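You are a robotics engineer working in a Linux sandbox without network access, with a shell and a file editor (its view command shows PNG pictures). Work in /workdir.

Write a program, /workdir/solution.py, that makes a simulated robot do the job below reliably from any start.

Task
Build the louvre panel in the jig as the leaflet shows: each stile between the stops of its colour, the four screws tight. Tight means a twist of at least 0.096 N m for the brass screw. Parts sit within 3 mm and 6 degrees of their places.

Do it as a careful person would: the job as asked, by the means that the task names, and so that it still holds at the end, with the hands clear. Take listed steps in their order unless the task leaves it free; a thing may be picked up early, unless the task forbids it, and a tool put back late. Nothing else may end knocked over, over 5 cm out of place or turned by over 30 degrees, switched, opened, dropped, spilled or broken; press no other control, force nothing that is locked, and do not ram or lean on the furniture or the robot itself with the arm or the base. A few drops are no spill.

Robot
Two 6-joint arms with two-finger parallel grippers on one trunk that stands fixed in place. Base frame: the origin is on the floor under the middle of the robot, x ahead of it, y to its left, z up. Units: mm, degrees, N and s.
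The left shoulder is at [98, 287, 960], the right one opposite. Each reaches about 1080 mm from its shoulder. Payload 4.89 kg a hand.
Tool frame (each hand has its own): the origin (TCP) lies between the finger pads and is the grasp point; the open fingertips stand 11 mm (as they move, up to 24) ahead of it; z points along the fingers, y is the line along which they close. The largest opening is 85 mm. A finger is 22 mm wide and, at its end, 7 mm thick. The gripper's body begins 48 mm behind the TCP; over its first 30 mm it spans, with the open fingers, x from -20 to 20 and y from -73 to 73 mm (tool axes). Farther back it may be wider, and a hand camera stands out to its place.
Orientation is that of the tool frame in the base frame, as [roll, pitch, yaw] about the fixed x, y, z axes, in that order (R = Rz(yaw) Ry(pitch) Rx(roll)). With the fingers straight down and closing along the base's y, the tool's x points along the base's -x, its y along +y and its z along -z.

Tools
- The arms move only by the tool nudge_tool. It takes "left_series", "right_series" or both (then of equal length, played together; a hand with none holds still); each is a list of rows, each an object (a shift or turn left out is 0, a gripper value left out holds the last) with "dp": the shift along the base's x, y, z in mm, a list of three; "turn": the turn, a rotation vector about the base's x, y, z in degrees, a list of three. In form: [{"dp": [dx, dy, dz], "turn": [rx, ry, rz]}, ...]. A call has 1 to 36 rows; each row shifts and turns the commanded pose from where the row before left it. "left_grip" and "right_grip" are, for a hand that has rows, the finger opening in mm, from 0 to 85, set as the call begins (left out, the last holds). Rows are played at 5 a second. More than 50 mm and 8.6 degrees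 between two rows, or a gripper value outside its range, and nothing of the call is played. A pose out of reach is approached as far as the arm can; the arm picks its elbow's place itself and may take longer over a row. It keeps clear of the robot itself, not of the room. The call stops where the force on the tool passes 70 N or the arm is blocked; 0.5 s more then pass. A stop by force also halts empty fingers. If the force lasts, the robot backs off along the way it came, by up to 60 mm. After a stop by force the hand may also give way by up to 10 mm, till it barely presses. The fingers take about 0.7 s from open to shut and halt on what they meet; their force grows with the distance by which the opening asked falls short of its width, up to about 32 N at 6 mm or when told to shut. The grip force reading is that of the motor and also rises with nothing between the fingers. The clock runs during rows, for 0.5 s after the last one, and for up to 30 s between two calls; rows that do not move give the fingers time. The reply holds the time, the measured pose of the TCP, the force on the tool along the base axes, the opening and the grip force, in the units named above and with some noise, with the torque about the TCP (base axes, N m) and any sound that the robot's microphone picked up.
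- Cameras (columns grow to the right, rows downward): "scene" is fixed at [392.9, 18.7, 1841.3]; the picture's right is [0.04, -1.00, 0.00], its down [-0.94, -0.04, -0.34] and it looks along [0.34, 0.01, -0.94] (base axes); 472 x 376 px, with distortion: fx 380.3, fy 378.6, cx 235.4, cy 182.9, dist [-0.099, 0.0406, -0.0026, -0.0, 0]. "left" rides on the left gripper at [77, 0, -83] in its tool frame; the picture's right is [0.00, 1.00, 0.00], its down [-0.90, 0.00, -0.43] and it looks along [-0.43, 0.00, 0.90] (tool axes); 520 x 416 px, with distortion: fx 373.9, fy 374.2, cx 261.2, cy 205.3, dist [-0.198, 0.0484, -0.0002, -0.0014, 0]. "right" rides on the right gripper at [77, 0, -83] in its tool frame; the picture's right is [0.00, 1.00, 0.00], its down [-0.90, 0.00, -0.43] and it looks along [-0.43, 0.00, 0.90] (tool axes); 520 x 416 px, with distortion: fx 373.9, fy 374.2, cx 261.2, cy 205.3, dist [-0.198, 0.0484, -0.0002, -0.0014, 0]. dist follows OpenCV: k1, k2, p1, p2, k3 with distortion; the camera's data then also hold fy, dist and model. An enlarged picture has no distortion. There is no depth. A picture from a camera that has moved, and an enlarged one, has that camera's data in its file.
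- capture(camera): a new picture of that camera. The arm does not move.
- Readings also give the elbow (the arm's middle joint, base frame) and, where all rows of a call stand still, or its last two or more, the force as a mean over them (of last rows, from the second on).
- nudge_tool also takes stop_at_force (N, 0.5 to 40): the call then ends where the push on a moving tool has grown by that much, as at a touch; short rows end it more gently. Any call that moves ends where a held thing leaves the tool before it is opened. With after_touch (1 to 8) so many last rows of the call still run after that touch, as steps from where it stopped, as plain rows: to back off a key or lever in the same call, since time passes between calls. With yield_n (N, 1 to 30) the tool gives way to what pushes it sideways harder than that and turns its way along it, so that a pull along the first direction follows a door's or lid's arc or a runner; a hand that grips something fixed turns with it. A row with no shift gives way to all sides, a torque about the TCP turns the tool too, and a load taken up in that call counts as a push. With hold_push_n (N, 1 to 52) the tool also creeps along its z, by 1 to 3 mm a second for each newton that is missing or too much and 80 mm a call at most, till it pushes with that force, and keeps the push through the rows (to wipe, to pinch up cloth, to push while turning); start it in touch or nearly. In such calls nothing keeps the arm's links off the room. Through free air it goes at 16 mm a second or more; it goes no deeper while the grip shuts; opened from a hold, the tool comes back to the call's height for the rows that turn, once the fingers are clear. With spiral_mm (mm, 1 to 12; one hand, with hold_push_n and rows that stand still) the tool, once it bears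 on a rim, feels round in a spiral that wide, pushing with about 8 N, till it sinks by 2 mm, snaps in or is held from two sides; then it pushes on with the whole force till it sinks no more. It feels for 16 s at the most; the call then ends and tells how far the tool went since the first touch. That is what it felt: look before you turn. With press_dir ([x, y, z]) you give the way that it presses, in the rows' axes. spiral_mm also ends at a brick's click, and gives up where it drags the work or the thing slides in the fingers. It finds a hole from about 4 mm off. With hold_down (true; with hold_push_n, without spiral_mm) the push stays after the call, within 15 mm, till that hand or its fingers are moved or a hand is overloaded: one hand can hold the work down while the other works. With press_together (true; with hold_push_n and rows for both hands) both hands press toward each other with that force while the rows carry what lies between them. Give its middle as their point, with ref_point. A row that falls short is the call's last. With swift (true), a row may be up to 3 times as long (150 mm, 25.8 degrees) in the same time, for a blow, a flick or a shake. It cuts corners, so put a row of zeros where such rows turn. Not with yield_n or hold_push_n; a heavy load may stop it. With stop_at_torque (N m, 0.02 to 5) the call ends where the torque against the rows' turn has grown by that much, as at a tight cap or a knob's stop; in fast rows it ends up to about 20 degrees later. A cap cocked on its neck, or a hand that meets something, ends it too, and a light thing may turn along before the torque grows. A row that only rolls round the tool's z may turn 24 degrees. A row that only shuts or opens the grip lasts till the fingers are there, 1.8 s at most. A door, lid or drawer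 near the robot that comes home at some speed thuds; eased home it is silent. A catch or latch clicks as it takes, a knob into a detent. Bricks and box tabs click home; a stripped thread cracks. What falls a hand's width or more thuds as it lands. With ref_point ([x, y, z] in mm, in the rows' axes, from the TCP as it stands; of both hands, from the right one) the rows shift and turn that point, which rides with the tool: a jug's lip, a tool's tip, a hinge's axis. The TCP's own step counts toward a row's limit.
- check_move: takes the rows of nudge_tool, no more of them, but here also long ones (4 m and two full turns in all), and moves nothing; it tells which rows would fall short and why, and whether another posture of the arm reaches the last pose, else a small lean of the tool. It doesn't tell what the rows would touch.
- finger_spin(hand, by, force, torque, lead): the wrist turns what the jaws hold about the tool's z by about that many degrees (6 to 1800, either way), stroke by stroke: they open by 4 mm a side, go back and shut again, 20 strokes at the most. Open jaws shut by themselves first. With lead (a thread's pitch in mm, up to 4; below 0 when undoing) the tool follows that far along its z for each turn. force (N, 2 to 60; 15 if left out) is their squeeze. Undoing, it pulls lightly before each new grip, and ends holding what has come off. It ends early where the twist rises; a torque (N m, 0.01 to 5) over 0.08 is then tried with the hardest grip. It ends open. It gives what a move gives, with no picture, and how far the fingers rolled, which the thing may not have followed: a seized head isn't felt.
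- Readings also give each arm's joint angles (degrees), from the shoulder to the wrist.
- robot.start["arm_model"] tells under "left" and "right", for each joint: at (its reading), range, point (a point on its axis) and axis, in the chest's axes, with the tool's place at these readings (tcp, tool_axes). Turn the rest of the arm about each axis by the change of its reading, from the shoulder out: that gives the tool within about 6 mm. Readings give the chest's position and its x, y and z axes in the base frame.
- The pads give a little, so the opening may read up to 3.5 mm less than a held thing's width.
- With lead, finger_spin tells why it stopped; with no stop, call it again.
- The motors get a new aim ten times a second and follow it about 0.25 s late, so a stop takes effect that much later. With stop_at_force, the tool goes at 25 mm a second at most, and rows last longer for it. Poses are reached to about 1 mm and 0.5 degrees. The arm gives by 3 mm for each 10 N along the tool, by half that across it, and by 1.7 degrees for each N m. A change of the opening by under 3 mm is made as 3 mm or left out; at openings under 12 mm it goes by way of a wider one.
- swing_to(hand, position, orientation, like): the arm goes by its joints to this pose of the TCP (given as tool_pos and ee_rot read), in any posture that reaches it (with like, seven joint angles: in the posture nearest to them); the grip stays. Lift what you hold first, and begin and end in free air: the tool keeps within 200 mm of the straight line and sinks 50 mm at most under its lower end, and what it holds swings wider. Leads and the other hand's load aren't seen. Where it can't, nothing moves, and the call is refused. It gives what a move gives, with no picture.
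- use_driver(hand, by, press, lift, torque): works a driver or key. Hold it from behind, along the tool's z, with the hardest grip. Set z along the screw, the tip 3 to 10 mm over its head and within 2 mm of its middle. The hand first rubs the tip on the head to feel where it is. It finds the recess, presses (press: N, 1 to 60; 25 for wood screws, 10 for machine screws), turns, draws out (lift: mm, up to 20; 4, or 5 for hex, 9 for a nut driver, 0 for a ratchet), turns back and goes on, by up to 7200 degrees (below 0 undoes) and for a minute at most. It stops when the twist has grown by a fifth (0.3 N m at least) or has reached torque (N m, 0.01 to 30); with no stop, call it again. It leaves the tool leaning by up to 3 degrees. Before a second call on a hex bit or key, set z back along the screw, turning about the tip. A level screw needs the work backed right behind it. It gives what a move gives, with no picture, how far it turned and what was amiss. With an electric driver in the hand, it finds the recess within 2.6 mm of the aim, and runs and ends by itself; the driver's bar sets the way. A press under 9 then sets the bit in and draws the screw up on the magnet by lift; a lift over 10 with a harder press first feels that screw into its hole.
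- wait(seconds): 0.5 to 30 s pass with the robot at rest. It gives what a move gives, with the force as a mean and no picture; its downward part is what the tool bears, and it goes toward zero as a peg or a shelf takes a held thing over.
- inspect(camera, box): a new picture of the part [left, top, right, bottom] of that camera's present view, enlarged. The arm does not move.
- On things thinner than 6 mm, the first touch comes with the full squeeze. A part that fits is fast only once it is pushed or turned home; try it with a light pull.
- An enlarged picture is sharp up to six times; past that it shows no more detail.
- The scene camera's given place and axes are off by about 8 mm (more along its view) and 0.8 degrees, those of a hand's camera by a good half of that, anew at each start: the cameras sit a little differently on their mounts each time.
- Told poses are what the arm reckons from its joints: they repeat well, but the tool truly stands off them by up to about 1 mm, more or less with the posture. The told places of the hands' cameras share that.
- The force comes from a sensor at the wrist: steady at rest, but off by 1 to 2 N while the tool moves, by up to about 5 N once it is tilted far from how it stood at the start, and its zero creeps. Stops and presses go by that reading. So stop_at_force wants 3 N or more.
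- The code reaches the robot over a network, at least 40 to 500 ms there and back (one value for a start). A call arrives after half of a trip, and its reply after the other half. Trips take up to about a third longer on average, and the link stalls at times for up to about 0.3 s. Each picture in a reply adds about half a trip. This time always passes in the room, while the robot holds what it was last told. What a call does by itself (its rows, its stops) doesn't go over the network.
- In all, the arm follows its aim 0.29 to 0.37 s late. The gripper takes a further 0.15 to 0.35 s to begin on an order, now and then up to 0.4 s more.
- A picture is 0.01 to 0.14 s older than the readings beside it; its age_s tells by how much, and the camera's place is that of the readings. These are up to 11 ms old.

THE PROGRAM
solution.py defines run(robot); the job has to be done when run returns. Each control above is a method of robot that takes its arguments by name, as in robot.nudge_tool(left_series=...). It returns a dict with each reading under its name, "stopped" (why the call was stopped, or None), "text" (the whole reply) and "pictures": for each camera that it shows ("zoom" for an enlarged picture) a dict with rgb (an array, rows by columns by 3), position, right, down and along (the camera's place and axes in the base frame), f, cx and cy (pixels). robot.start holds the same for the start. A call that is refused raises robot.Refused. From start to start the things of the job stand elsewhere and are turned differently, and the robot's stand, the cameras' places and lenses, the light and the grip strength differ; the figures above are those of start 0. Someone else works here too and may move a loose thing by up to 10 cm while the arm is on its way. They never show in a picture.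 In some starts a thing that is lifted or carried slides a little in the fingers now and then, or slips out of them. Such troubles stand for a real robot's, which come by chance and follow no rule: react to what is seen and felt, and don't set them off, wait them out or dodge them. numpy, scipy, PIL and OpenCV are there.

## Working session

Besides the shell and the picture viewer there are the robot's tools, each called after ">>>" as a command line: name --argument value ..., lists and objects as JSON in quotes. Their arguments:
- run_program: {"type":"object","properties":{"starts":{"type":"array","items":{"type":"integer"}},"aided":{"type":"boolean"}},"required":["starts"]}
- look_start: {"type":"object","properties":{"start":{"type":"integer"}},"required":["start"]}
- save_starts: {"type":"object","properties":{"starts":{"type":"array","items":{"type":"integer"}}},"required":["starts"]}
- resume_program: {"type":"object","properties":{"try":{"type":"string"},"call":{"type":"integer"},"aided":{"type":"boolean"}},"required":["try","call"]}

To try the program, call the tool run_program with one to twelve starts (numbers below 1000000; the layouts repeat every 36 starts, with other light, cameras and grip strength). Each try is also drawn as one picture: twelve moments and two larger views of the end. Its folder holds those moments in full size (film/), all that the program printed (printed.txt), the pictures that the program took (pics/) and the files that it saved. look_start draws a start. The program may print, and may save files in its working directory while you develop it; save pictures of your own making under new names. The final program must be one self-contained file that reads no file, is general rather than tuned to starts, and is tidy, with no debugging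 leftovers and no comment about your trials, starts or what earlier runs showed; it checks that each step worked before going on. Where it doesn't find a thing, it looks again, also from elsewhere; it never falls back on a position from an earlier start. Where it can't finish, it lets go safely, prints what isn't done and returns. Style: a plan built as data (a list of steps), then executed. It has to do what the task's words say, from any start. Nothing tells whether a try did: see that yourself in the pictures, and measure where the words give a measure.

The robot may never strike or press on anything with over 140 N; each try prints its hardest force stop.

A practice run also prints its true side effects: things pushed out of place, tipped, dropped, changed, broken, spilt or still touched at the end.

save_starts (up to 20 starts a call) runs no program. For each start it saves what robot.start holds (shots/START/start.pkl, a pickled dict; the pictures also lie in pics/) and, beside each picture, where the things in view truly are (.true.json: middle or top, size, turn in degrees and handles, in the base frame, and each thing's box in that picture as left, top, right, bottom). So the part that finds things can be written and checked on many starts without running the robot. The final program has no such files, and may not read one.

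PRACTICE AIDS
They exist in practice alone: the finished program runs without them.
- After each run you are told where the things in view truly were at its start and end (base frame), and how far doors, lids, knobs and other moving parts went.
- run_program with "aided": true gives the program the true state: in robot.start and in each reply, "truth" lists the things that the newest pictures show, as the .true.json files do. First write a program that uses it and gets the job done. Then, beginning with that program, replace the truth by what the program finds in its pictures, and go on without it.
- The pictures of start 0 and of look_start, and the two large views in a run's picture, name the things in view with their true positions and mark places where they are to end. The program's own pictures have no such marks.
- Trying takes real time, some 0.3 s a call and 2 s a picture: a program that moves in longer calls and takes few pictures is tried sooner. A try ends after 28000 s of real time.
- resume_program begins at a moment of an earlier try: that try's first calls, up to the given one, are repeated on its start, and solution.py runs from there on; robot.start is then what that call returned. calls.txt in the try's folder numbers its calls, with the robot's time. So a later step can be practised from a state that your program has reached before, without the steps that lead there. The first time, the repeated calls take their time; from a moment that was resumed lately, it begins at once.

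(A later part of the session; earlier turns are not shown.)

```bash
cd /workdir && cat src/00_head.py src/10_geometry.py src/20_shapes.py
```

```text
"""Builds the louvre panel in its jig: stiles, rails, slats, cover beads, then the four screws."""
import functools
import itertools

import cv2
import numpy as np
from scipy.ndimage import gaussian_filter1d
from scipy.optimize import least_squares
from scipy.spatial.transform import Rotation

BENCH = 740.0  # height of the bench top
PLATE = BENCH + 12  # height of the jig's plate
HOLE_X, HOLE_Y = 70.0, -5.0  # where a stile or a bead has its screw holes


# ---------------------------------------------------------------- geometry
# A pose is a 4 x 4 matrix. Lengths are in mm, angles in degrees.

def shift(x=0.0, y=0.0, z=0.0):
    T = np.eye(4)
    T[:3, 3] = x, y, z
    return T


def turn(x=0.0, y=0.0, z=0.0):
    """The pose that turns by the rotation vector (x, y, z)."""
    T = np.eye(4)
    T[:3, :3] = cv2.Rodrigues(np.radians([x, y, z], dtype=float))[0]
    return T


def nudged(T, d):
    """T, shifted by d[:3] and turned by d[3:] in its own axes."""
    return T @ shift(*d[:3]) @ turn(*d[3:])


def inverse(T):
    out = np.eye(4)
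    out[:3, :3] = T[:3, :3].T
    out[:3, 3] = -T[:3, :3].T @ T[:3, 3]
    return out


def apply(T, points):
    return np.asarray(points, float) @ T[:3, :3].T + T[:3, 3]


def difference(A, B):
    """The shift and the turn, both in the base's axes, that take pose A to pose B."""
    return B[:3, 3] - A[:3, 3], Rotation.from_matrix(B[:3, :3] @ A[:3, :3].T).as_rotvec(degrees=True)


def distance(A, B):
    """How far apart two poses are, as (mm, degrees)."""
    return tuple(np.linalg.norm(part) for part in difference(A, B))


def moved(T, dp=(0, 0, 0), dr=(0, 0, 0)):
    """T, shifted by dp and turned on the spot by dr, in the base's axes."""
    out = turn(*dr) @ T
    out[:3, 3] = T[:3, 3] + dp
    return out


def between(A, B, step, angle):
    """Evenly spaced poses from A (left out) to B."""
    dp, dr = difference(A, B)
    n = int(max(1, np.ceil(np.linalg.norm(dp) / step), np.ceil(np.linalg.norm(dr) / angle)))
    return [moved(A, dp * k / n, dr * k / n) for k in range(1, n + 1)]


def flat(x, y, z, yaw):
    return shift(x, y, z) @ turn(z=yaw)


def yaw_of(T):
    return np.degrees(np.arctan2(T[1, 0], T[0, 0]))


def tilt_of(T):
    return np.degrees(np.arccos(np.clip(T[2, 2], -1, 1)))


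def unit(v):
    return np.asarray(v, float) / np.linalg.norm(v)


FINGERS_DOWN = turn(y=180)


# ---------------------------------------------------------------- shapes
# Each long part has its length along its own x, and its middle at its origin.

class Shape:
    """Edges to look for in pictures, and boxes that hide things and that the arms must miss."""

    def __init__(self, edges, boxes, piece=9.0):
        self.edges = np.array(edges, float).reshape(-1, 2, 3)
        boxes = np.array(boxes, float).reshape(-1, 3, 2)
        self.low, self.high = boxes.min(2), boxes.max(2)
        mids, halves, owners = [], [], []
        for index, (a, b) in enumerate(self.edges):
            length = np.linalg.norm(b - a)
            trim = min(1.5, 0.2 * length) / length
            n = max(1, round(length / piece))
            for k in range(n):
                mids.append(a + (b - a) * (trim + (1 - 2 * trim) * (k + 0.5) / n))
                halves.append((b - a) * (1 - 2 * trim) * 0.5 / n)
                owners.append(index)
        self.mids, self.halves = np.reshape(mids, (-1, 3)), np.reshape(halves, (-1, 3))
        self.owners = np.array(owners, int)

    def skin(self):
        """Points along the boxes' long edges, to stand for the shape while it is carried."""
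        points = []
        for low, high in zip(self.low, self.high):
            counts = np.where(high - low == (high - low).max(), (high - low) // 12 + 2, 2).astype(int)
            points += itertools.product(*map(np.linspace, low, high, counts))
        return np.array(points)


def loop(points):
    return [(points[k - 1], points[k]) for k in range(len(points))]


def rectangle(xs, ys, z):
    return loop([(xs[0], ys[0], z), (xs[1], ys[0], z), (xs[1], ys[1], z), (xs[0], ys[1], z)])


def circle(x, y, z, radius, sides=8):
    angles = (np.arange(sides) + 0.5) * 2 * np.pi / sides
    r = radius * (1 + 0.5 * (np.pi / sides) ** 2 * 0.85)
    return loop([(x + r * np.cos(a), y + r * np.sin(a), z) for a in angles])


def box_edges(xs, ys, zs):
    uprights = [((x, y, zs[0]), (x, y, zs[1])) for x in xs for y in ys]
    return rectangle(xs, ys, zs[0]) + rectangle(xs, ys, zs[1]) + uprights


def around(*sizes):
    return [(-s / 2, s / 2) for s in sizes]


def stile_shape(side):
    """The teeth face +y. The grooves run down toward -x if side is 1, toward +x if it is -1."""
    edges = rectangle((-135, 135), (-15, 15), -18)
    edges += [((-135, -15, 18), (135, -15, 18))]
    for s in (-1, 1):
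        edges += [((135 * s, -15, 18), (135 * s, 15, 18))]
        edges += [((135 * s, y, -18), (135 * s, y, 18)) for y in (-15, 15)]
        edges += rectangle((105 * s, 133 * s), (-14, 3), 18) + circle(HOLE_X * s, HOLE_Y, 18, 2.65)
        edges += [((x * s, 5, 16.7), (x * s, 15, 16.7)) for x in (113.8, 126.2)]
        edges += [((x * s, 15, -14), (x * s, 15, 16.7)) for x in (113.8, 126.2)]
        edges += [((113.8 * s, 5, 18), (126.2 * s, 5, 18))]
    mouths = np.arange(-64, 97, 32.0)
    for x in mouths:
        edges += [(((x - 6.5) * side, 5, 17), ((x - 6.5) * side, 15, 17)),
                  (((x - 6) * side, 5, 18), ((x + 2) * side, 5, 18)),
                  (((x - 7) * side, 15, 17), ((x - 30) * side, 15, -6))]
    for a, b in zip([-112.5, *(mouths + 6)], [*(mouths - 7.5), 112.5]):
        edges += [((a * side, 15, 18), (b * side, 15, 18))]
    return Shape(edges, [around(270, 30, 36)])


def rail_shape():
    body = around(149, 30, 36)
    edges = [((-74.5, y, z), (74.5, y, z)) for y in (-15, 15) for z in (-18, 18)]
    boxes = [body]
    for s in (-1, 1):
        x, end = 74.5 * s, 84.5 * s
        boxes.append([(x, end), (-5.8, 5.8), (-14, 18)])
        edges += [((end, -5.8, z), (end, 5.8, z)) for z in (-14, 18)]
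        for t in (-1, 1):
            edges += [((x, 5.8 * t, 18), (x, 15 * t, 18)), ((x, 5.8 * t, 18), (end, 5.8 * t, 18)),
                      ((x, 15 * t, -18), (x, 15 * t, 18)), ((end, 5.8 * t, -14), (end, 5.8 * t, 18))]
    return Shape(edges, boxes)


def bead_shape():
    body = around(270, 30, 8)
    edges = box_edges(*body)[:8] + circle(-HOLE_X, HOLE_Y, 4, 3) + circle(HOLE_X, HOLE_Y, 4, 3)
    return Shape(edges, [body])


def slat_shape():
    """Standing on edge, with its thickness along y."""
    body = around(169, 7, 38)
    return Shape(box_edges(*body), [body], piece=7.0)


def jig_shape():
    """The origin is the middle of the plate's top; the red stops are on the -x side."""
    plate = [(-124.7, 124.7), (-164.7, 164.7), (-12, 0)]
    edges, boxes = rectangle(plate[0], plate[1], 0), [plate]
    for s, t in itertools.product((-1, 1), repeat=2):
        xs, (inner, bevel, outer) = (78.2 * s, 119 * s), (137 * t, 141 * t, 153 * t)
        edges += [((xs[0], y, z), (xs[1], y, z))
                  for y, z in ((outer, 42), (bevel, 42), (inner, 40.5), (inner, 0), (outer, 0))]
        for x in xs:
            edges += [((x, bevel, 42), (x, outer, 42)), ((x, inner, 0), (x, outer, 0)),
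                      ((x, inner, 0), (x, inner, 40.5)), ((x, outer, 0), (x, outer, 42))]
        block = [(105.8 * s, 118.8 * s), (100.5 * t, 129.6 * t), (0, 41)]
        edges += rectangle(block[0], block[1], 41)
        boxes += [[xs, (inner, outer), (0, 42)], block]
    return Shape(edges, boxes)


def fingertip(gap):
    """How far the fingertips stand ahead of the TCP at this opening."""
    return np.sqrt(57.15 ** 2 - (gap / 2 - 6.1) ** 2) - 32.75


def gripper_shape(gap):
    """The pads' outline and the boxes of fingers and links, in the tool frame."""
    tip, half = fingertip(gap), gap / 2
    edges, boxes = [], []
    for s in (-1, 1):
        inner, outer = (half + 0.15) * s, (half + 6.7) * s
        edges += [((-11, inner, tip - 34), (-11, inner, tip - 5)), ((11, outer, tip - 12), (11, outer, tip - 4)),
                  ((10, inner, tip - 3.3), (10, outer, tip - 3.3))]
        boxes += [[(-10.9, 10.9), (inner, outer), (tip - 38, tip - 4.5)],
                  [(-7, 7), (inner, outer), (tip - 38, tip)],
                  [(-7, 7), (inner, (half + 14) * s), (tip - 45, tip - 9)],
                  [(-20, 20), ((half + 1) * s, (half + 17) * s), (tip - 70, tip - 36)],
                  [(-15, 15), (inner, (half + 38) * s), (tip - 70, tip - 38)]]
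    return Shape(edges, boxes, piece=4.0)


STILE = {"red": stile_shape(1), "blue": stile_shape(-1)}
RAIL, BEAD, SLAT, JIG = rail_shape(), bead_shape(), slat_shape(), jig_shape()
```

```bash
cd /workdir && cat src/30_vision.py src/35_finding.py
```

```text
# ---------------------------------------------------------------- fitting shapes to pictures

def told_pose(picture):
    """The camera's pose as the robot reckons it: x right, y down, z along the view."""
    u, _, v = np.linalg.svd(np.array([picture["right"], picture["down"], picture["along"]], float).T)
    T = shift(*picture["position"])
    T[:3, :3] = u @ v
    return T


LENS = shift(76.9, 0, -82.1) @ turn(y=-25.48) @ turn(z=90)  # a hand's camera in the tool frame, as built


class View:
    """A picture from a hand's camera, which sits off its told place by mount. The fingers are blinds in it."""

    def __init__(self, picture, gap, mount, tint):
        self.rgb = np.asarray(picture["rgb"], np.float32) * np.float32(tint)
        self.told = told_pose(picture)
        self.pose, self.tool = self.told @ mount, self.told @ inverse(LENS)
        self.blinds = [(gripper_shape(gap), self.tool)]
        self.focal = np.array([picture["f"], picture.get("fy", picture["f"])], float)
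        self.centre = np.array([picture["cx"], picture["cy"]], float)
        self.dist = np.array(picture.get("dist", np.zeros(5)), float)
        self.size = np.array(self.rgb.shape[1::-1])
        self.smooth = cv2.GaussianBlur(self.rgb, (0, 0), 0.7)

    def pixels(self, local):
        """Where points in the camera's frame fall in the picture."""
        depth = np.maximum(local[..., 2], 1.0)
        x, y = local[..., 0] / depth, local[..., 1] / depth
        k1, k2, p1, p2, k3 = self.dist
        r = np.minimum(x * x + y * y, 4.0)
        bent = [x * k + 2 * p1 * x * y + p2 * (r + 2 * x * x), y * k + p1 * (r + 2 * y * y) + 2 * p2 * x * y]
        return np.stack(bent, -1) * self.focal + self.centre

    def project(self, points):
        return self.pixels(apply(inverse(self.pose), points))

    def ray(self, pixel):
        """The direction, in the base frame, in which this pixel looks."""
        guess = (np.asarray(pixel, float) - self.centre) / self.focal
        for _ in range(20):
            guess = guess + (pixel - self.pixels(np.append(guess, 1.0))) / self.focal
        return unit(self.pose[:3, :3] @ np.append(guess, 1.0))

    def inside(self, pixels, margin=2):
        return np.all((pixels >= margin) & (pixels <= self.size - 1 - margin), -1)

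    def sample(self, pixels, image=None):
        pixels = np.asarray(pixels, np.float32)
        image = self.smooth if image is None else image
        return cv2.remap(image, pixels[..., 0], pixels[..., 1], cv2.INTER_LINEAR, borderMode=cv2.BORDER_REPLICATE)

    def hidden(self, points, things, swell):
        """Which points lie behind the boxes of these (shape, pose) pairs, swollen by so many mm."""
        out = np.zeros(len(points), bool)
        for shape, T in things:
            back = inverse(T)
            eye = apply(back, self.pose[:3, 3])
            way = apply(back, points) - eye
            way = np.where(np.abs(way) < 1e-6, 1e-6, way)[:, None]
            a, b = (shape.low - swell - eye) / way, (shape.high + swell - eye) / way
            enter, leave = np.minimum(a, b).max(2), np.maximum(a, b).min(2)
            out |= np.any((enter < leave) & (enter < 1) & (leave > 0), 1)
        return out

    def free(self):
        """An image that is 0 where the fingers and their load cover the picture, else 1."""
        mask = np.ones(self.rgb.shape[:2], np.float32)
        for shape, T in self.blinds:
            for low, high in zip(shape.low - 2, shape.high + 2):
                steps = [np.linspace(a, b, 5) for a, b in zip(low, high)]
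                pixels = self.project(apply(T, list(itertools.product(*steps))))
                cv2.fillConvexPoly(mask, cv2.convexHull(pixels.astype(np.int32)), 0.0)
        return mask

    def sees(self, points, others=(), own=None):
        points = np.atleast_2d(points)
        blinds = [blind for blind in self.blinds if blind[0] is not own]
        return (self.inside(self.project(points)) & ~self.hidden(points, blinds, 1.5)
                & ~self.hidden(points, others, 0.3))


class Trace:
    """The visible edge pieces of a shape in a view, and how the picture changes across each."""
    STEP = 0.5

    def __init__(self, view, shape, T, others, reach):
        self.view = view
        mids = apply(T, shape.mids)
        halves = shape.halves @ T[:3, :3].T
        keep = ~view.hidden(mids, [(shape, T)], -0.15)
        for end in (mids - halves, mids + halves):
            keep &= view.sees(end, others, shape)
        along = view.project(mids + halves) - view.project(mids - halves)
        length = np.linalg.norm(along, axis=1)
        keep &= length > 1.0
        self.points, self.owners = shape.mids[keep], shape.owners[keep]
        self.pixels, along = view.project(mids[keep]), along[keep]
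        self.normals = along[:, ::-1] * [-1, 1] / length[keep, None]
        self.worth = np.sqrt(np.minimum(length[keep] / 10, 1.0))
        self.offsets = np.arange(-reach - 3, reach + 3.1, self.STEP)
        self.change = self.score = np.zeros((0, len(self.offsets)))
        if keep.any():
            self.read_profiles(along)

    def read_profiles(self, along):
        spots = (self.pixels[:, None, None] + along[:, None, None] * np.linspace(-0.45, 0.45, 7)[:, None, None]
                 + self.normals[:, None, None] * self.offsets[:, None])
        colours = self.view.sample(spots.reshape(-1, len(self.offsets), 2))
        colours = colours.reshape(len(self.pixels), 7, -1, 3).mean(1)
        self.change = np.linalg.norm(gaussian_filter1d(colours, 1.0, axis=1, order=1), axis=2) / self.STEP
        floor = 2.0 + 0.02 * colours.mean(2)
        ridge = self.change - gaussian_filter1d(self.change, 5.0, axis=1)
        self.score = np.clip(2.2 * ridge / (self.change + floor), 0, 1)

    def predict(self, T, camera=None):
        """How far, across its edge and in pixels, each piece would lie from where it was traced."""
        local = apply(inverse(self.view.pose if camera is None else camera) @ T, self.points)
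        return np.sum((self.view.pixels(local) - self.pixels) * self.normals, 1)

    def match(self, expected, width):
        """The edge nearest to each expected offset: its offset, and how much it counts."""
        c = self.change
        peaks = np.zeros_like(c)
        peaks[:, 1:-1] = (c[:, 1:-1] >= c[:, :-2]) & (c[:, 1:-1] > c[:, 2:])
        merit = peaks * self.score * np.exp(-0.5 * ((self.offsets - expected[:, None]) / width) ** 2)
        rows, k = np.arange(len(c)), np.clip(merit.argmax(1), 1, c.shape[1] - 2)
        a, b, d = c[rows, k - 1], c[rows, k], c[rows, k + 1]
        fraction = np.clip(0.5 * (a - d) / np.minimum(a - 2 * b + d, -1e-6), -0.5, 0.5)
        strength = np.where(merit[rows, k] > 0.02, np.minimum(self.score[rows, k] / 0.5, 1.0), 0.0)
        return self.offsets[k] + fraction * self.STEP, strength * self.worth


def slopes(predict, size):
    """The Jacobian of predict at zero."""
    base = predict(np.zeros(size))
    return np.stack([(predict(d) - base) / 0.05 for d in np.eye(size) * 0.05], 1)


def best_on_grid(traces, jacobians, slack):
    """The change within the slack that lays most edge pieces on edges. Tries the three loosest ways."""
    spread = np.array([np.percentile(np.abs(column), 90) for column in np.vstack(jacobians).T]) * slack
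    ways = np.argsort(-spread)[:3]
    counts = np.clip(np.ceil(spread[ways] / 1.5), 1, 14).astype(int)
    blur = max(0.8, 0.55 * (spread[ways] / counts).max())
    grid = np.zeros((np.prod(2 * counts + 1), 6), np.float32)
    grid[:, ways] = list(itertools.product(*[np.linspace(-1, 1, 2 * n + 1) for n in counts]))
    total = -0.002 * sum(len(t.points) for t in traces) * np.sum(grid ** 2, 1)
    grid *= slack
    for trace, J in zip(traces, jacobians):
        table = gaussian_filter1d(trace.score, blur / trace.STEP, axis=1) * trace.worth[:, None]
        index = (grid @ J.T.astype(np.float32) - trace.offsets[0]) / trace.STEP + 0.5
        index = np.clip(index, 0, table.shape[1] - 1).astype(np.int32)
        total += table[np.arange(len(table)), index].sum(1)
    return grid[total.argmax()].astype(float)


class Fit:
    """A shape's pose as fitted to views, starting from a guess.

    slack says how far off the guess may be along and about the shape's own axes. support is the share
    of its edges that were found, for the loose direction that has least; spread is the remaining doubt."""

    def __init__(self, shape, guess, views, slack, others=()):
        self.pose, self.share, self.support = guess, 0.0, 0.0
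        slack = np.maximum(np.asarray(slack, float), 1e-3)
        self.spread = slack
        lever = np.abs(shape.mids).max()
        play = np.linalg.norm(slack[:3]) + np.radians(slack[3:].max()) * lever
        taken = np.zeros(6)
        for stage, widths in enumerate([(2.5, 2.0, 1.5), (1.5, 1.2, 1.0), (1.0, 1.0)]):
            traces = []
            for view in views:
                scale = view.focal[0] / np.linalg.norm(self.pose[:3, 3] - view.pose[:3, 3])
                reach = np.ceil(np.clip(play * scale, 4, 60)) if stage == 0 else 4
                traces.append(Trace(view, shape, self.pose, others, reach))
            traces = [t for t in traces if len(t.points)]
            if sum(len(t.points) for t in traces) < 6:
                return
            jacobians = [slopes(lambda d, t=t: t.predict(nudged(self.pose, d)), 6) for t in traces]
            J = np.vstack(jacobians)
            d = best_on_grid(traces, jacobians, slack) if stage == 0 else np.zeros(6)
            for width in widths:
                matches = [t.match(j @ d, width) for t, j in zip(traces, jacobians)]
                found, strength = (np.concatenate(part) for part in zip(*matches))
                for _ in range(3):
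                    weights = strength / (1 + ((found - J @ d) / (0.6 * width)) ** 2) ** 2
                    normal = J.T @ (J * weights[:, None]) + np.diag(slack ** -2)
                    d = np.linalg.solve(normal, J.T @ (weights * found) - taken / slack ** 2)
            self.pose, taken = nudged(self.pose, d), taken + d
        worth = np.concatenate([t.worth for t in traces])
        hits = strength * (np.abs(found - J @ d) < 1.2)
        telling = J ** 2 * slack ** 2
        loose = worth @ telling > 4.0
        self.share = hits.sum() / worth.sum()
        self.support = min([self.share, *((hits @ telling)[loose] / (worth @ telling)[loose])])
        self.spread = np.sqrt(np.diag(np.linalg.inv(normal)))


def calibrate(views, jig):
    """A camera's mount and the jig's pose, from views of the jig and of the fingers in front of it."""
    slack = np.array([6, 6, 12, 0.8, 0.8, 0.8, 20, 20, 0.1, 0.03, 0.03, 3])
    corners = list(itertools.product((-100, 100), (-140, 140), (20,)))
    seen = [inverse(v.pose) @ Fit(JIG, jig, [v], (14, 14, 4, 0.7, 0.7, 1.0)).pose for v in views]

    def misfit(x):
        gaps = [apply(nudged(v.told, x[:6]) @ T, corners) - apply(nudged(jig, x[6:]), corners)
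                for v, T in zip(views, seen)]
        return np.r_[np.ravel(gaps), x / slack]

    x = least_squares(misfit, np.zeros(12), loss="soft_l1").x
    for width in (3.0, 2.0, 1.2, 1.2):
        rows = []
        for view in views:
            view.pose, T = nudged(view.told, x[:6]), nudged(jig, x[6:])
            for shape, pose, share in ((JIG, T, 1.0), (*view.blinds[0], 0.0)):
                trace = Trace(view, shape, pose, (), 7)
                J = slopes(lambda d: trace.predict(nudged(pose, d[6:] * share), nudged(view.pose, d[:6])), 12)
                rows.append((J, *trace.match(np.zeros(len(J)), width)))
        J, found, strength = (np.concatenate(part) for part in zip(*rows))
        d = np.zeros(12)
        for _ in range(4):
            weights = 4 * strength / (1 + ((found - J @ d) / (0.6 * width)) ** 2) ** 2
            d = np.linalg.solve(J.T @ (J * weights[:, None]) + np.diag(slack ** -2), J.T @ (weights * found) - x / slack ** 2)
        x = x + d
    T = nudged(jig, x[6:])
    quality = np.mean((np.abs(found - J @ d) < 1) & (strength > 0))
    return nudged(np.eye(4), x[:6]), flat(*T[:2, 3], PLATE, yaw_of(T)), quality


# ---------------------------------------------------------------- finding things by colour

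def ramp(value, low, high):
    return np.clip((value - low) / (high - low), 0, 1)


def tint_from(view, jig):
    """The gains that give the jig's plate its usual colour."""
    spots = apply(jig, list(itertools.product(range(-60, 61, 10), range(-120, 121, 10), (0,))))
    r, g, b = np.median(view.sample(view.project(spots[view.sees(spots)])[None])[0], 0)
    return np.array([1.23 * g / r, 1.0, 0.655 * g / b])


def hues(rgb):
    """How much each pixel looks like each of the colours that matter here, from 0 to 1."""
    r, g, b = (rgb[..., k] + 8.0 for k in range(3))
    warm, cool = np.log(r / g), np.log(b / g)
    lit = ramp(np.maximum(np.maximum(r, g), b), 45, 75)
    red = ramp(warm + cool, 0.15, 0.4) * ramp(warm, 0.2, 0.35) * lit
    return {"red": red,
            "blue": ramp(cool, 0.15, 0.35) * ramp(warm, 0.1, 0.0) * lit,
            "brown": ramp(warm, 0.25, 0.32) * (1 - red),
            "pale": ramp(warm, 0.03, 0.1) * ramp(warm, 0.33, 0.26) * ramp(cool, -0.17, -0.27) * lit,
            "yellow": ramp(cool, -0.9, -1.2) * ramp(warm, 0.55, 0.4) * lit,
            "green": ramp(warm, -0.03, -0.12),
            "white": ramp(np.abs(warm - 0.03), 0.13, 0.07) * ramp(cool, -0.24, -0.17) * ramp(cool, 0.15, 0.08) * lit}


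class Plan:
    """Views redrawn from straight above, true to scale for whatever lies at height z."""

    def __init__(self, views, z, centre, half, cell=2.0):
        self.z, self.cell, self.centre = z, cell, np.array(centre[:2], float)
        xs, ys = (c + np.arange(-(h // cell), h // cell + 1) * cell for c, h in zip(centre, half))
        self.points = np.stack(np.broadcast_arrays(xs[None, :], ys[:, None], z), -1)
        self.layers = []
        for view in views:
            pixels = view.project(self.points)
            seen = view.inside(pixels) & (view.sample(pixels, view.free()) > 0.9)
            self.layers.append((view.sample(pixels), seen))
        self.seen = sum(seen.astype(np.float32) for _, seen in self.layers)
        maps = [(hues(rgb), seen) for rgb, seen in self.layers]
        self.hue = {name: np.float32(sum(m[name] * seen for m, seen in maps) / np.maximum(self.seen, 1)) ** 2
                    for name in maps[0][0]}

    def scan(self, pattern, yaws, count, apart=20.0):
        """The best poses for a pattern of (hue, weight, [(xs, ys), ...]) patches, as (score, pose) pairs."""
        rows, cols = self.seen.shape
        size = int(np.hypot(rows, cols)) | 1
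        pad = int(max(np.abs(patches).max() for _, _, patches in pattern) / self.cell) + 2
        size += 2 * pad
        total = sum(max(weight, 0) for _, weight, _ in pattern)
        peaks = []
        for yaw in yaws:
            R = turn(z=yaw)[:2, :2]
            warp = np.c_[R, (np.array([cols, rows]) - 1) / 2 - R @ np.full(2, (size - 1) / 2)]
            sums = {name: cv2.integral(cv2.warpAffine(self.hue[name], warp, (size, size), flags=cv2.WARP_INVERSE_MAP + 1),
                                       sdepth=cv2.CV_32F) for name in {name for name, _, _ in pattern}}
            score = np.zeros((size - 2 * pad,) * 2, np.float32)
            for name, weight, patches in pattern:
                bounds = np.floor(np.sort(patches) / self.cell + 0.999).astype(int) + pad
                area = np.prod(bounds[..., 1] - bounds[..., 0], 1).sum()
                for xs, ys in bounds:
                    for (x, y), sign in zip(itertools.product(xs, ys), (1, -1, -1, 1)):
                        score += sums[name][y:y + len(score), x:x + len(score)] * (sign * weight / area / total)
            for _ in range(count):
                _, best, _, spot = cv2.minMaxLoc(score)
                xy = self.centre + R @ (np.array(spot) + pad - (size - 1) / 2) * self.cell
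                peaks.append((best, xy, yaw))
                cv2.circle(score, spot, int(apart / self.cell), -1.0, -1)
        found = []
        for best, xy, yaw in sorted(peaks, key=lambda peak: -peak[0]):
            if len(found) < count and all(np.linalg.norm(xy - T[:2, 3]) > apart for _, T in found):
                found.append((best, flat(*xy, self.z, yaw)))
        return found


def both_ends(xs, ys):
    return [(xs, ys), ((-xs[0], -xs[1]), ys)]


def both_sides(xs, ys):
    return [(xs, ys), (xs, (-ys[0], -ys[1]))]


JIG_PATTERN = [("red", 1, both_sides((-119, -79), (137, 153))), ("blue", 1, both_sides((79, 119), (137, 153))),
               ("red", -0.4, both_sides((-75, -60), (137, 153))), ("blue", -0.4, both_sides((123, 138), (137, 153)))]
LEAFLET_FOOT = [("white", 1, [((3, 14), (-190, 190))]), ("white", -1, [((-14, -3), (-190, 190))])]


def fit_jig(view, guess):
    """For a camera that is not calibrated: the share of edges found, the jig's pose, and the camera's offset along its view."""
    fits = []
    for along in (-12, -4, 4, 12):
        view.pose = view.told @ shift(z=along)
        fit = Fit(JIG, guess, [view], (12, 12, 3, 0.6, 0.6, 3))
        fits.append((fit.share, flat(*fit.pose[:2, 3], PLATE, yaw_of(fit.pose)), along + fit.pose[2, 3] - PLATE))
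    return max(fits, key=lambda fit: fit[0])


def find_jig(view, centre):
    peaks = Plan([view], PLATE + 42, centre, (330, 400)).scan(JIG_PATTERN, range(0, 360, 4), 3)
    return max((fit_jig(view, T @ shift(z=-42)) for _, T in peaks), key=lambda fit: fit[0])


def outline(hue, length, width, rim=8):
    """The pattern of a bar in one colour, with a rim in others."""
    x, y = length / 2, width / 2
    return [(hue, 1, [((-x, x), (-y, y))]), (hue, -0.3, both_ends((x + 3, x + 3 + rim), (-y, y))),
            (hue, -0.5, both_sides((-x, x), (y + 3, y + 3 + rim)))]


def stile_pattern(colour):
    return [(colour, 1, both_ends((105, 133), (-14, 3))), ("brown", 0.3, [((-100, 100), (-14, 14))]),
            ("brown", 0.2, both_ends((105, 135), (6, 14)))]


class Kind:
    """A sort of part: its shape and size, its pattern from above, and how it may lie."""

    def __init__(self, shape, size, pattern, height, slack, period=180, flips=(0,)):
        self.shape, self.size, self.pattern, self.height = shape, np.array(size, float), pattern, height
        self.slack, self.period, self.flips = slack, period, flips

    def fit(self, guess, views, others):
        """The best fit near a guess, of those for either way round."""
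        fits = [Fit(self.shape, guess @ turn(z=flip), views, self.slack, others) for flip in self.flips]
        return max(fits, key=lambda fit: fit.share)

    def search(self, views, centre, half, others, count):
        """Up to so many parts of this sort in an area, the surest first, clear of the other things."""
        plan = Plan(views, self.height + self.size[2] / 2, centre, half)
        peaks = plan.scan(self.pattern, range(0, self.period, 3), 2 * count + 3, 16.0)
        fits = [self.fit(T @ shift(z=-self.size[2] / 2), views, others) for score, T in peaks if score > 0.3]
        found = []
        for fit in sorted(fits, key=lambda fit: -fit.share - fit.support):
            core = apply(fit.pose, np.outer(np.linspace(-0.4, 0.4, 9), [self.size[0], 0, 0]))
            clear = gaps_to(core[None], np.zeros(9), [*others, *((self.shape, T) for T in found)])[0] > 1.5
            if clear and fit.share > 0.6 and fit.support > 0.45 and len(found) < count:
                found.append(fit.pose)
        return found


KINDS = {"red stile": Kind(STILE["red"], (270, 30, 36), stile_pattern("red"), BENCH + 18, (6, 6, 2, 0.3, 0.3, 3), 360),
         "blue stile": Kind(STILE["blue"], (270, 30, 36), stile_pattern("blue"), BENCH + 18, (6, 6, 2, 0.3, 0.3, 3), 360),
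         "rail": Kind(RAIL, (169, 30, 36), outline("brown", 165, 30), BENCH + 18, (10, 12, 2, 0.3, 0.3, 5)),
         "bead": Kind(BEAD, (270, 30, 8), outline("brown", 270, 30), BENCH + 14, (10, 6, 3, 0.5, 2, 3), flips=(0, 180))}
```

```bash
cd /workdir && cat src/40_arms.py src/45_hand.py
```

```text
# ---------------------------------------------------------------- reach and clearance

SIDE = {"left": 1, "right": -1}
UPPER_ARM, FOREARM, SIDESTEP, WRIST, HAND = 425.0, 392.0, 134.1, 100.0, 242.1
JOINT_LOW = np.array([-160, -85, 9, -60, 25, -168])  # the joints' ranges, less a margin
JOINT_HIGH = np.array([160, 105, 150, 200, 155, 168])


def shoulder(side):
    return np.array([60.0, 420.0 * SIDE[side], 960.0])


def joints_for(side, poses):
    """The six joint angles for each tool pose, with the elbow up. Out of reach, the elbow is at zero."""
    m, poses = SIDE[side], np.reshape(poses, (-1, 4, 4))
    z = poses[:, :3, 2]
    wrist = poses[:, :3, 3] - HAND * z - shoulder(side)
    radius = np.maximum(np.hypot(wrist[:, 0], wrist[:, 1]), SIDESTEP)
    heading = np.arctan2(wrist[:, 1], wrist[:, 0]) + m * np.arcsin(SIDESTEP / radius)
    out, across = arm_plane(heading)
    axis = np.cross(z, across)
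    axis /= np.maximum(np.linalg.norm(axis, axis=1, keepdims=True), 1e-9)
    ahead, up = np.sum((wrist - WRIST * axis) * out, 1), (wrist - WRIST * axis)[:, 2]
    elbow = np.arccos(np.clip((ahead ** 2 + up ** 2 - UPPER_ARM ** 2 - FOREARM ** 2) / (2 * UPPER_ARM * FOREARM), -1, 1))
    lift = np.arctan2(ahead, up) - np.arctan2(FOREARM * np.sin(elbow), UPPER_ARM + FOREARM * np.cos(elbow))
    dip = np.arctan2(-axis[:, 2], np.sum(axis * out, 1))
    swing = np.pi / 2 + m * np.arcsin(np.clip(np.sum(z * across, 1), -1, 1))
    roll = -m * np.arctan2(np.sum(poses[:, :3, 1] * axis, 1), -np.sum(poses[:, :3, 0] * axis, 1))
    return np.degrees(np.stack([-m * heading, lift, elbow, lift + elbow - dip, swing, roll], 1))


def arm_plane(heading):
    c, s = np.cos(heading), np.sin(heading)
    return np.stack([c, s, 0 * c], 1), np.stack([-s, c, 0 * c], 1)


def arm_at(side, joints):
    """For each set of joint angles, the tool's pose and the middles of balls that cover the arm."""
    m, up = SIDE[side], np.array([0.0, 0.0, 1.0])
    q = np.radians(np.reshape(joints, (-1, 6))).T[:, :, None]
    out, across = arm_plane(-m * q[0, :, 0])
    bend, dip = q[1] + q[2], q[1] + q[2] - q[3]
    elbow = shoulder(side) + UPPER_ARM * (np.sin(q[1]) * out + np.cos(q[1]) * up) - m * 7 * across
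    knuckle = elbow + FOREARM * (np.sin(bend) * out + np.cos(bend) * up)
    axis = np.cos(dip) * out - np.sin(dip) * up
    corner = knuckle - m * (SIDESTEP - 7) * across
    wrist = corner + WRIST * axis
    z = np.sin(q[4]) * np.cross(across, axis) - m * np.cos(q[4]) * across
    x = -np.cos(q[5]) * axis - m * np.sin(q[5]) * np.cross(axis, z)
    poses = np.tile(np.eye(4), (len(z), 1, 1))
    poses[:, :3] = np.stack([x, np.cross(z, x), z, wrist + HAND * z], 2)
    links = [(elbow, knuckle, 11), (knuckle + m * 16 * across, corner, 5), (corner - 20 * axis, wrist, 4)]
    return poses, np.stack([a + (b - a) * k for a, b, n in links for k in np.linspace(0, 1, n)], 1)


ARM_RADII = np.r_[np.linspace(62, 50, 11), np.full(9, 50.0)]


def hand_balls(gap):
    """Balls (x, y, z, radius) that cover the hand at this opening, in the tool frame."""
    tip, half = fingertip(gap), gap / 2
    balls = [(0, 0, z, 44) for z in range(-135, -271, -27)]
    balls += [(28 * np.cos(a), 28 * np.sin(a), -108, 15) for a in np.arange(8) * np.pi / 4]
    balls += [(-45, 0, -95, 19), (-45, 0, -114, 19), (83, 0, -101, 27), (55, 0, -120, 14)]
    for s in (-1, 1):
        balls += [(x, s * (half + 3.75), tip - 3.75 - 7 * k, 3.75) for x in (-7.25, 0, 7.25) for k in range(5)]
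        balls += [(x, s * (half + y), tip - back, 4) for x in (-3, 3) for y, back in ((6, 14), (9, 22), (10, 30))]
        balls += [(x, s * (half + 9), tip - 45, 9) for x in (-11, 0, 11)]
        knee, hip = np.array([half + 27, tip - 50]), np.array([53 + 0.14 * gap, -62 - 0.3 * gap])
        balls += [(x, s * y, z, 11) for x in (-5, 5) for y, z in np.linspace(knee, hip, 4)]
        balls += [(0, s * 14, -68, 21), (0, s * 30, -80, 21)]
    return np.array(balls, float)


def gaps_to(points, radii, things):
    """For each row of balls, the least gap to the boxes of these (shape, pose) pairs."""
    least = np.full(len(points), 99.0)
    low, high = points.min(1) - radii.max(), points.max(1) + radii.max()
    for shape, T in things:
        corners = apply(T, list(itertools.product(*zip(shape.low.min(0), shape.high.max(0)))))
        rows = np.all((low < corners.max(0) + 40) & (high > corners.min(0) - 40), 1)
        if rows.any():
            local = apply(inverse(T), points[rows]).astype(np.float32)
            for a, b in zip(shape.low, shape.high):
                beyond = np.abs(local - ((a + b) / 2).astype(np.float32)) - ((b - a) / 2).astype(np.float32)
                gap = np.linalg.norm(np.maximum(beyond, 0), axis=2) + np.minimum(beyond.max(2), 0) - radii
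                least[rows] = np.minimum(least[rows], gap.min(1))
    return least


# ---------------------------------------------------------------- a hand and its camera

class Trouble(Exception):
    """Something did not go as planned; the step looks again and tries anew."""


class Hand:
    def __init__(self, robot, side, world):
        self.robot, self.side, self.world = robot, side, world
        self.other = None
        self.mount = np.eye(4)  # how far the camera is off its told place
        self.tint = np.ones(3)  # the gains that take out its colour cast
        self.jig = None  # the jig's pose as this hand sees it
        self.load = None  # (shape, pose in the tool frame) of what the hand holds
        self.random = np.random.default_rng(0)
        self.read(robot.start)
        self.aim = self.pose  # the commanded pose

    def read(self, reply):
        self.pose = shift(*reply[f"{self.side}_tool_pos"])
        self.pose[:3, :3] = Rotation.from_euler("xyz", reply[f"{self.side}_ee_rot"], degrees=True).as_matrix()
        self.gap = float(reply[f"{self.side}_finger_gap"])
        self.force = np.array(reply.get(f"{self.side}_mean force", reply[f"{self.side}_ft_force"]), float)
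        self.torque = np.array(reply[f"{self.side}_torque"], float)
        self.reply = reply

    # ---- moving

    def play(self, poses, grip=None, **options):
        """Runs through these poses, one a row. Tells whether a force stopped it."""
        for first in range(0, len(poses), 36):
            rows = []
            for T in poses[first:first + 36]:
                dp, dr = difference(self.aim, T)
                rows.append({"dp": dp.tolist(), "turn": dr.tolist()})
                self.aim = T
            if grip is not None:
                options[f"{self.side}_grip"] = float(grip)
            self.read(self.robot.nudge_tool(**{f"{self.side}_series": rows}, **options))
            if self.reply["stopped"] or "hold_push_n" in options or "yield_n" in options:
                self.aim = self.pose
            if self.reply["stopped"]:
                return True
        return False

    def line(self, goal, step=30.0, **options):
        return self.play(between(self.aim, goal, step, 6.0), **options)

    def feel(self, goal, force, step=4.0, **options):
        """Goes slowly toward the goal. Tells whether it met something."""
        return self.line(goal, step, stop_at_force=force, **options)

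    def rest(self, seconds=0.5):
        self.read(self.robot.wait(seconds=seconds))

    def grip(self, opening):
        self.play([self.aim] * 3, opening)

    def settle(self, goal):
        """The arm takes aims in steps of 1 mm and 0.5 degrees. Goes to the step nearest to the goal."""
        for _ in range(3):
            dp, dr = difference(self.pose, goal)
            dp, dr = np.round(dp) * (np.abs(dp) > 0.62), np.round(2 * dr) / 2 * (np.abs(dr) > 0.32)
            if not dp.any() and not dr.any():
                break
            if self.line(moved(self.aim, dp, dr), 10):
                raise Trouble(f"the {self.side} hand met something")

    def slide(self, dp, force, step=4.0):
        """Goes slowly by whole millimetres. Tells whether it met something."""
        return self.feel(moved(self.aim, np.round(dp)), force, step)

    # ---- planning

    def balls(self, joints, gap, load):
        poses, arm = arm_at(self.side, joints)
        hand = hand_balls(gap)
        if load is not None:
            hand = np.vstack([hand, np.c_[apply(load[1], load[0].skin), np.zeros(len(load[0].skin))]])
        points = np.einsum("nij,mj->nmi", poses[:, :3, :3], hand[:, :3]) + poses[:, None, :3, 3]
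        return (points, hand[:, 3]), (arm, ARM_RADII)

    def room_at(self, joints, gap=None, load=None, skip=()):
        """The least gap to anything at each set of joint angles; far below zero if out of reach."""
        room = np.full(len(joints), -99.0)
        rows = np.all((joints > JOINT_LOW) & (joints < JOINT_HIGH), 1)
        if not rows.any():
            return room
        things = self.world.things(skip)
        groups = self.balls(joints[rows], self.gap if gap is None else gap, load)
        room[rows] = np.min([gaps_to(points, radii, things) for points, radii in groups], 0)
        if "other hand" not in skip:
            theirs = self.other.balls(joints_for(self.other.side, self.other.pose), self.other.gap, None)
            for (points, radii), (spots, sizes) in itertools.product(groups, theirs):
                big, large = radii > 10, sizes > 10
                apart = np.linalg.norm(points[:, big, None] - spots[:, None, large], axis=3)
                room[rows] = np.minimum(room[rows], (apart - radii[big, None] - sizes[large]).min((1, 2)) - 5)
        return room

    def room(self, poses, gap=None, load=None, skip=()):
        return self.room_at(joints_for(self.side, poses), gap, load, skip)

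    def route(self, goal, gap):
        """Joint angles along a free way to the goal, over one or two waypoints if need be."""
        start, end = joints_for(self.side, [self.aim, goal])
        start, gap = np.clip(start, JOINT_LOW + 0.1, JOINT_HIGH - 0.1), max(gap, self.gap)
        ends = self.room_at(np.array([start, end]), gap, self.load)

        def leg(a, b):
            way = np.linspace(a, b, int(np.abs((b - a) * [1, 1, 1, 0.5, 0.5, 0.3]).max()) + 2)
            need = np.full(len(way), 14.0)
            for spot, room in zip((start, end), ends):
                need = np.minimum(need, room - 1 + 1.5 * np.abs(way - spot).max(1))
            return way if np.all(self.room_at(way, gap, self.load) >= need) else None

        way = leg(start, end)
        if way is not None:
            return way
        ahead, behind = [], []
        for attempt in range(250):
            wild = min(1.0, attempt / 60)
            share = self.random.choice([0.0, 0.5, 1.0, self.random.random()])
            base = arm_at(self.side, start + share * (end - start))[0][0]
            lift = [-self.random.uniform(0, 30 + 220 * wild), self.random.normal(0, 90 * wild),
                    self.random.uniform(20, 70 + 130 * wild)]
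            via = joints_for(self.side, moved(base, lift, self.random.normal(0, 12 * wild, 3)))[0]
            if self.room_at(via[None], gap, self.load)[0] < 16:
                continue
            first, last = leg(start, via), leg(via, end)
            if first is not None and last is not None:
                return np.vstack([first, last])
            pairs = [(first, b) for b in behind[-4:] if first is not None]
            pairs += [(a, last) for a in ahead[-4:] if last is not None]
            for a, b in pairs:
                middle = leg(a[-1], b[0])
                if middle is not None:
                    return np.vstack([a, middle, b])
            ahead += [first] if first is not None else []
            behind += [last] if last is not None else []
        raise Trouble(f"no free way for the {self.side} hand")

    def travel(self, goal, grip=None):
        """Goes to the goal by a free way, easing in and out."""
        joints = self.route(goal, self.gap if grip is None else grip)
        poses = arm_at(self.side, joints)[0]
        step, angle = (32.0, 6.0) if self.load else (42.0, 7.5)
        moves = np.array([distance(a, b) for a, b in zip(poses, poses[1:])]) / [step, angle]
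        run = np.r_[0, np.cumsum(moves.max(1) + 1e-6)]
        speeds = np.r_[0.35, 0.7, np.ones(max(0, int(np.ceil(run[-1] - 2.1)))), 0.7, 0.35]
        marks = np.cumsum(speeds) * run[-1] / speeds.sum()
        rows = arm_at(self.side, np.stack([np.interp(marks, run, q) for q in joints.T], 1))[0]
        rows = between(self.aim, rows[0], 45, 8) + list(rows[1:-1]) + [goal]
        if self.play(rows, grip) or distance(self.pose, goal)[0] > 5:
            raise Trouble(f"the {self.side} hand was held up on its way")

    # ---- looking

    def view(self, picture):
        return View(picture, self.gap, self.mount, self.tint)

    def look(self):
        return self.view(self.robot.capture(camera=self.side)["pictures"][self.side])

    def zoom(self, view, point, times):
        """An enlarged picture round a point, from where this view was taken."""
        half = view.size / 2 / times
        middle = np.clip(view.project(point), half, view.size - half)
        box = [int(v) for v in (*(middle - half), *(middle + half))]
        return self.view(self.robot.inspect(camera=self.side, box=box)["pictures"]["zoom"])

    def lookouts(self, target, far, yaw=0.0, tilt=20.0, turns=(0,)):
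        """Free tool poses that put the target in the picture's clear part, those nearest the wish first."""
        options = []
        for dy, dt, scale in itertools.product(turns, (0, 8, 16, 26, 36), (1.0, 0.85, 1.2)):
            camera = turn(z=yaw + dy) @ turn(y=25.48 - tilt - dt) @ FINGERS_DOWN @ LENS
            camera[:3, 3] = target - camera[:3, :3] @ unit([0, -0.08, 1]) * far * scale
            options.append((abs((dy + 90) % 180 - 90) / 3 + abs(yaw + dy) / 30 + dt + 60 * abs(scale - 1), camera @ inverse(LENS)))
        poses = np.array([T for _, T in sorted(options, key=lambda option: option[0])])
        return poses[self.room(poses, 85.0, self.load) > 14]

    def look_at(self, target, far, yaw=0.0, tilt=20.0, turns=(0, -20, 20, -40, 40), grip=85.0):
        poses = self.lookouts(np.asarray(target, float), far, yaw, tilt, turns)
        if not len(poses):
            raise Trouble(f"the {self.side} hand finds no place to look from")
        self.travel(poses[0], None if self.load else grip)
        self.rest()
        return self.look()


class World:
    """Where the things are, as far as is known."""

    def __init__(self):
        self.shapes, self.poses = {}, {}
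        self.put("bench", Shape([], [[(560, 1500), (-900, 900), (BENCH - 50, BENCH)]]), np.eye(4))

    def put(self, name, shape, T):
        self.shapes[name], self.poses[name] = shape, T

    def drop(self, name):
        self.poses.pop(name, None)

    def things(self, skip=()):
        return [(self.shapes[name], T) for name, T in self.poses.items() if name not in skip]
```

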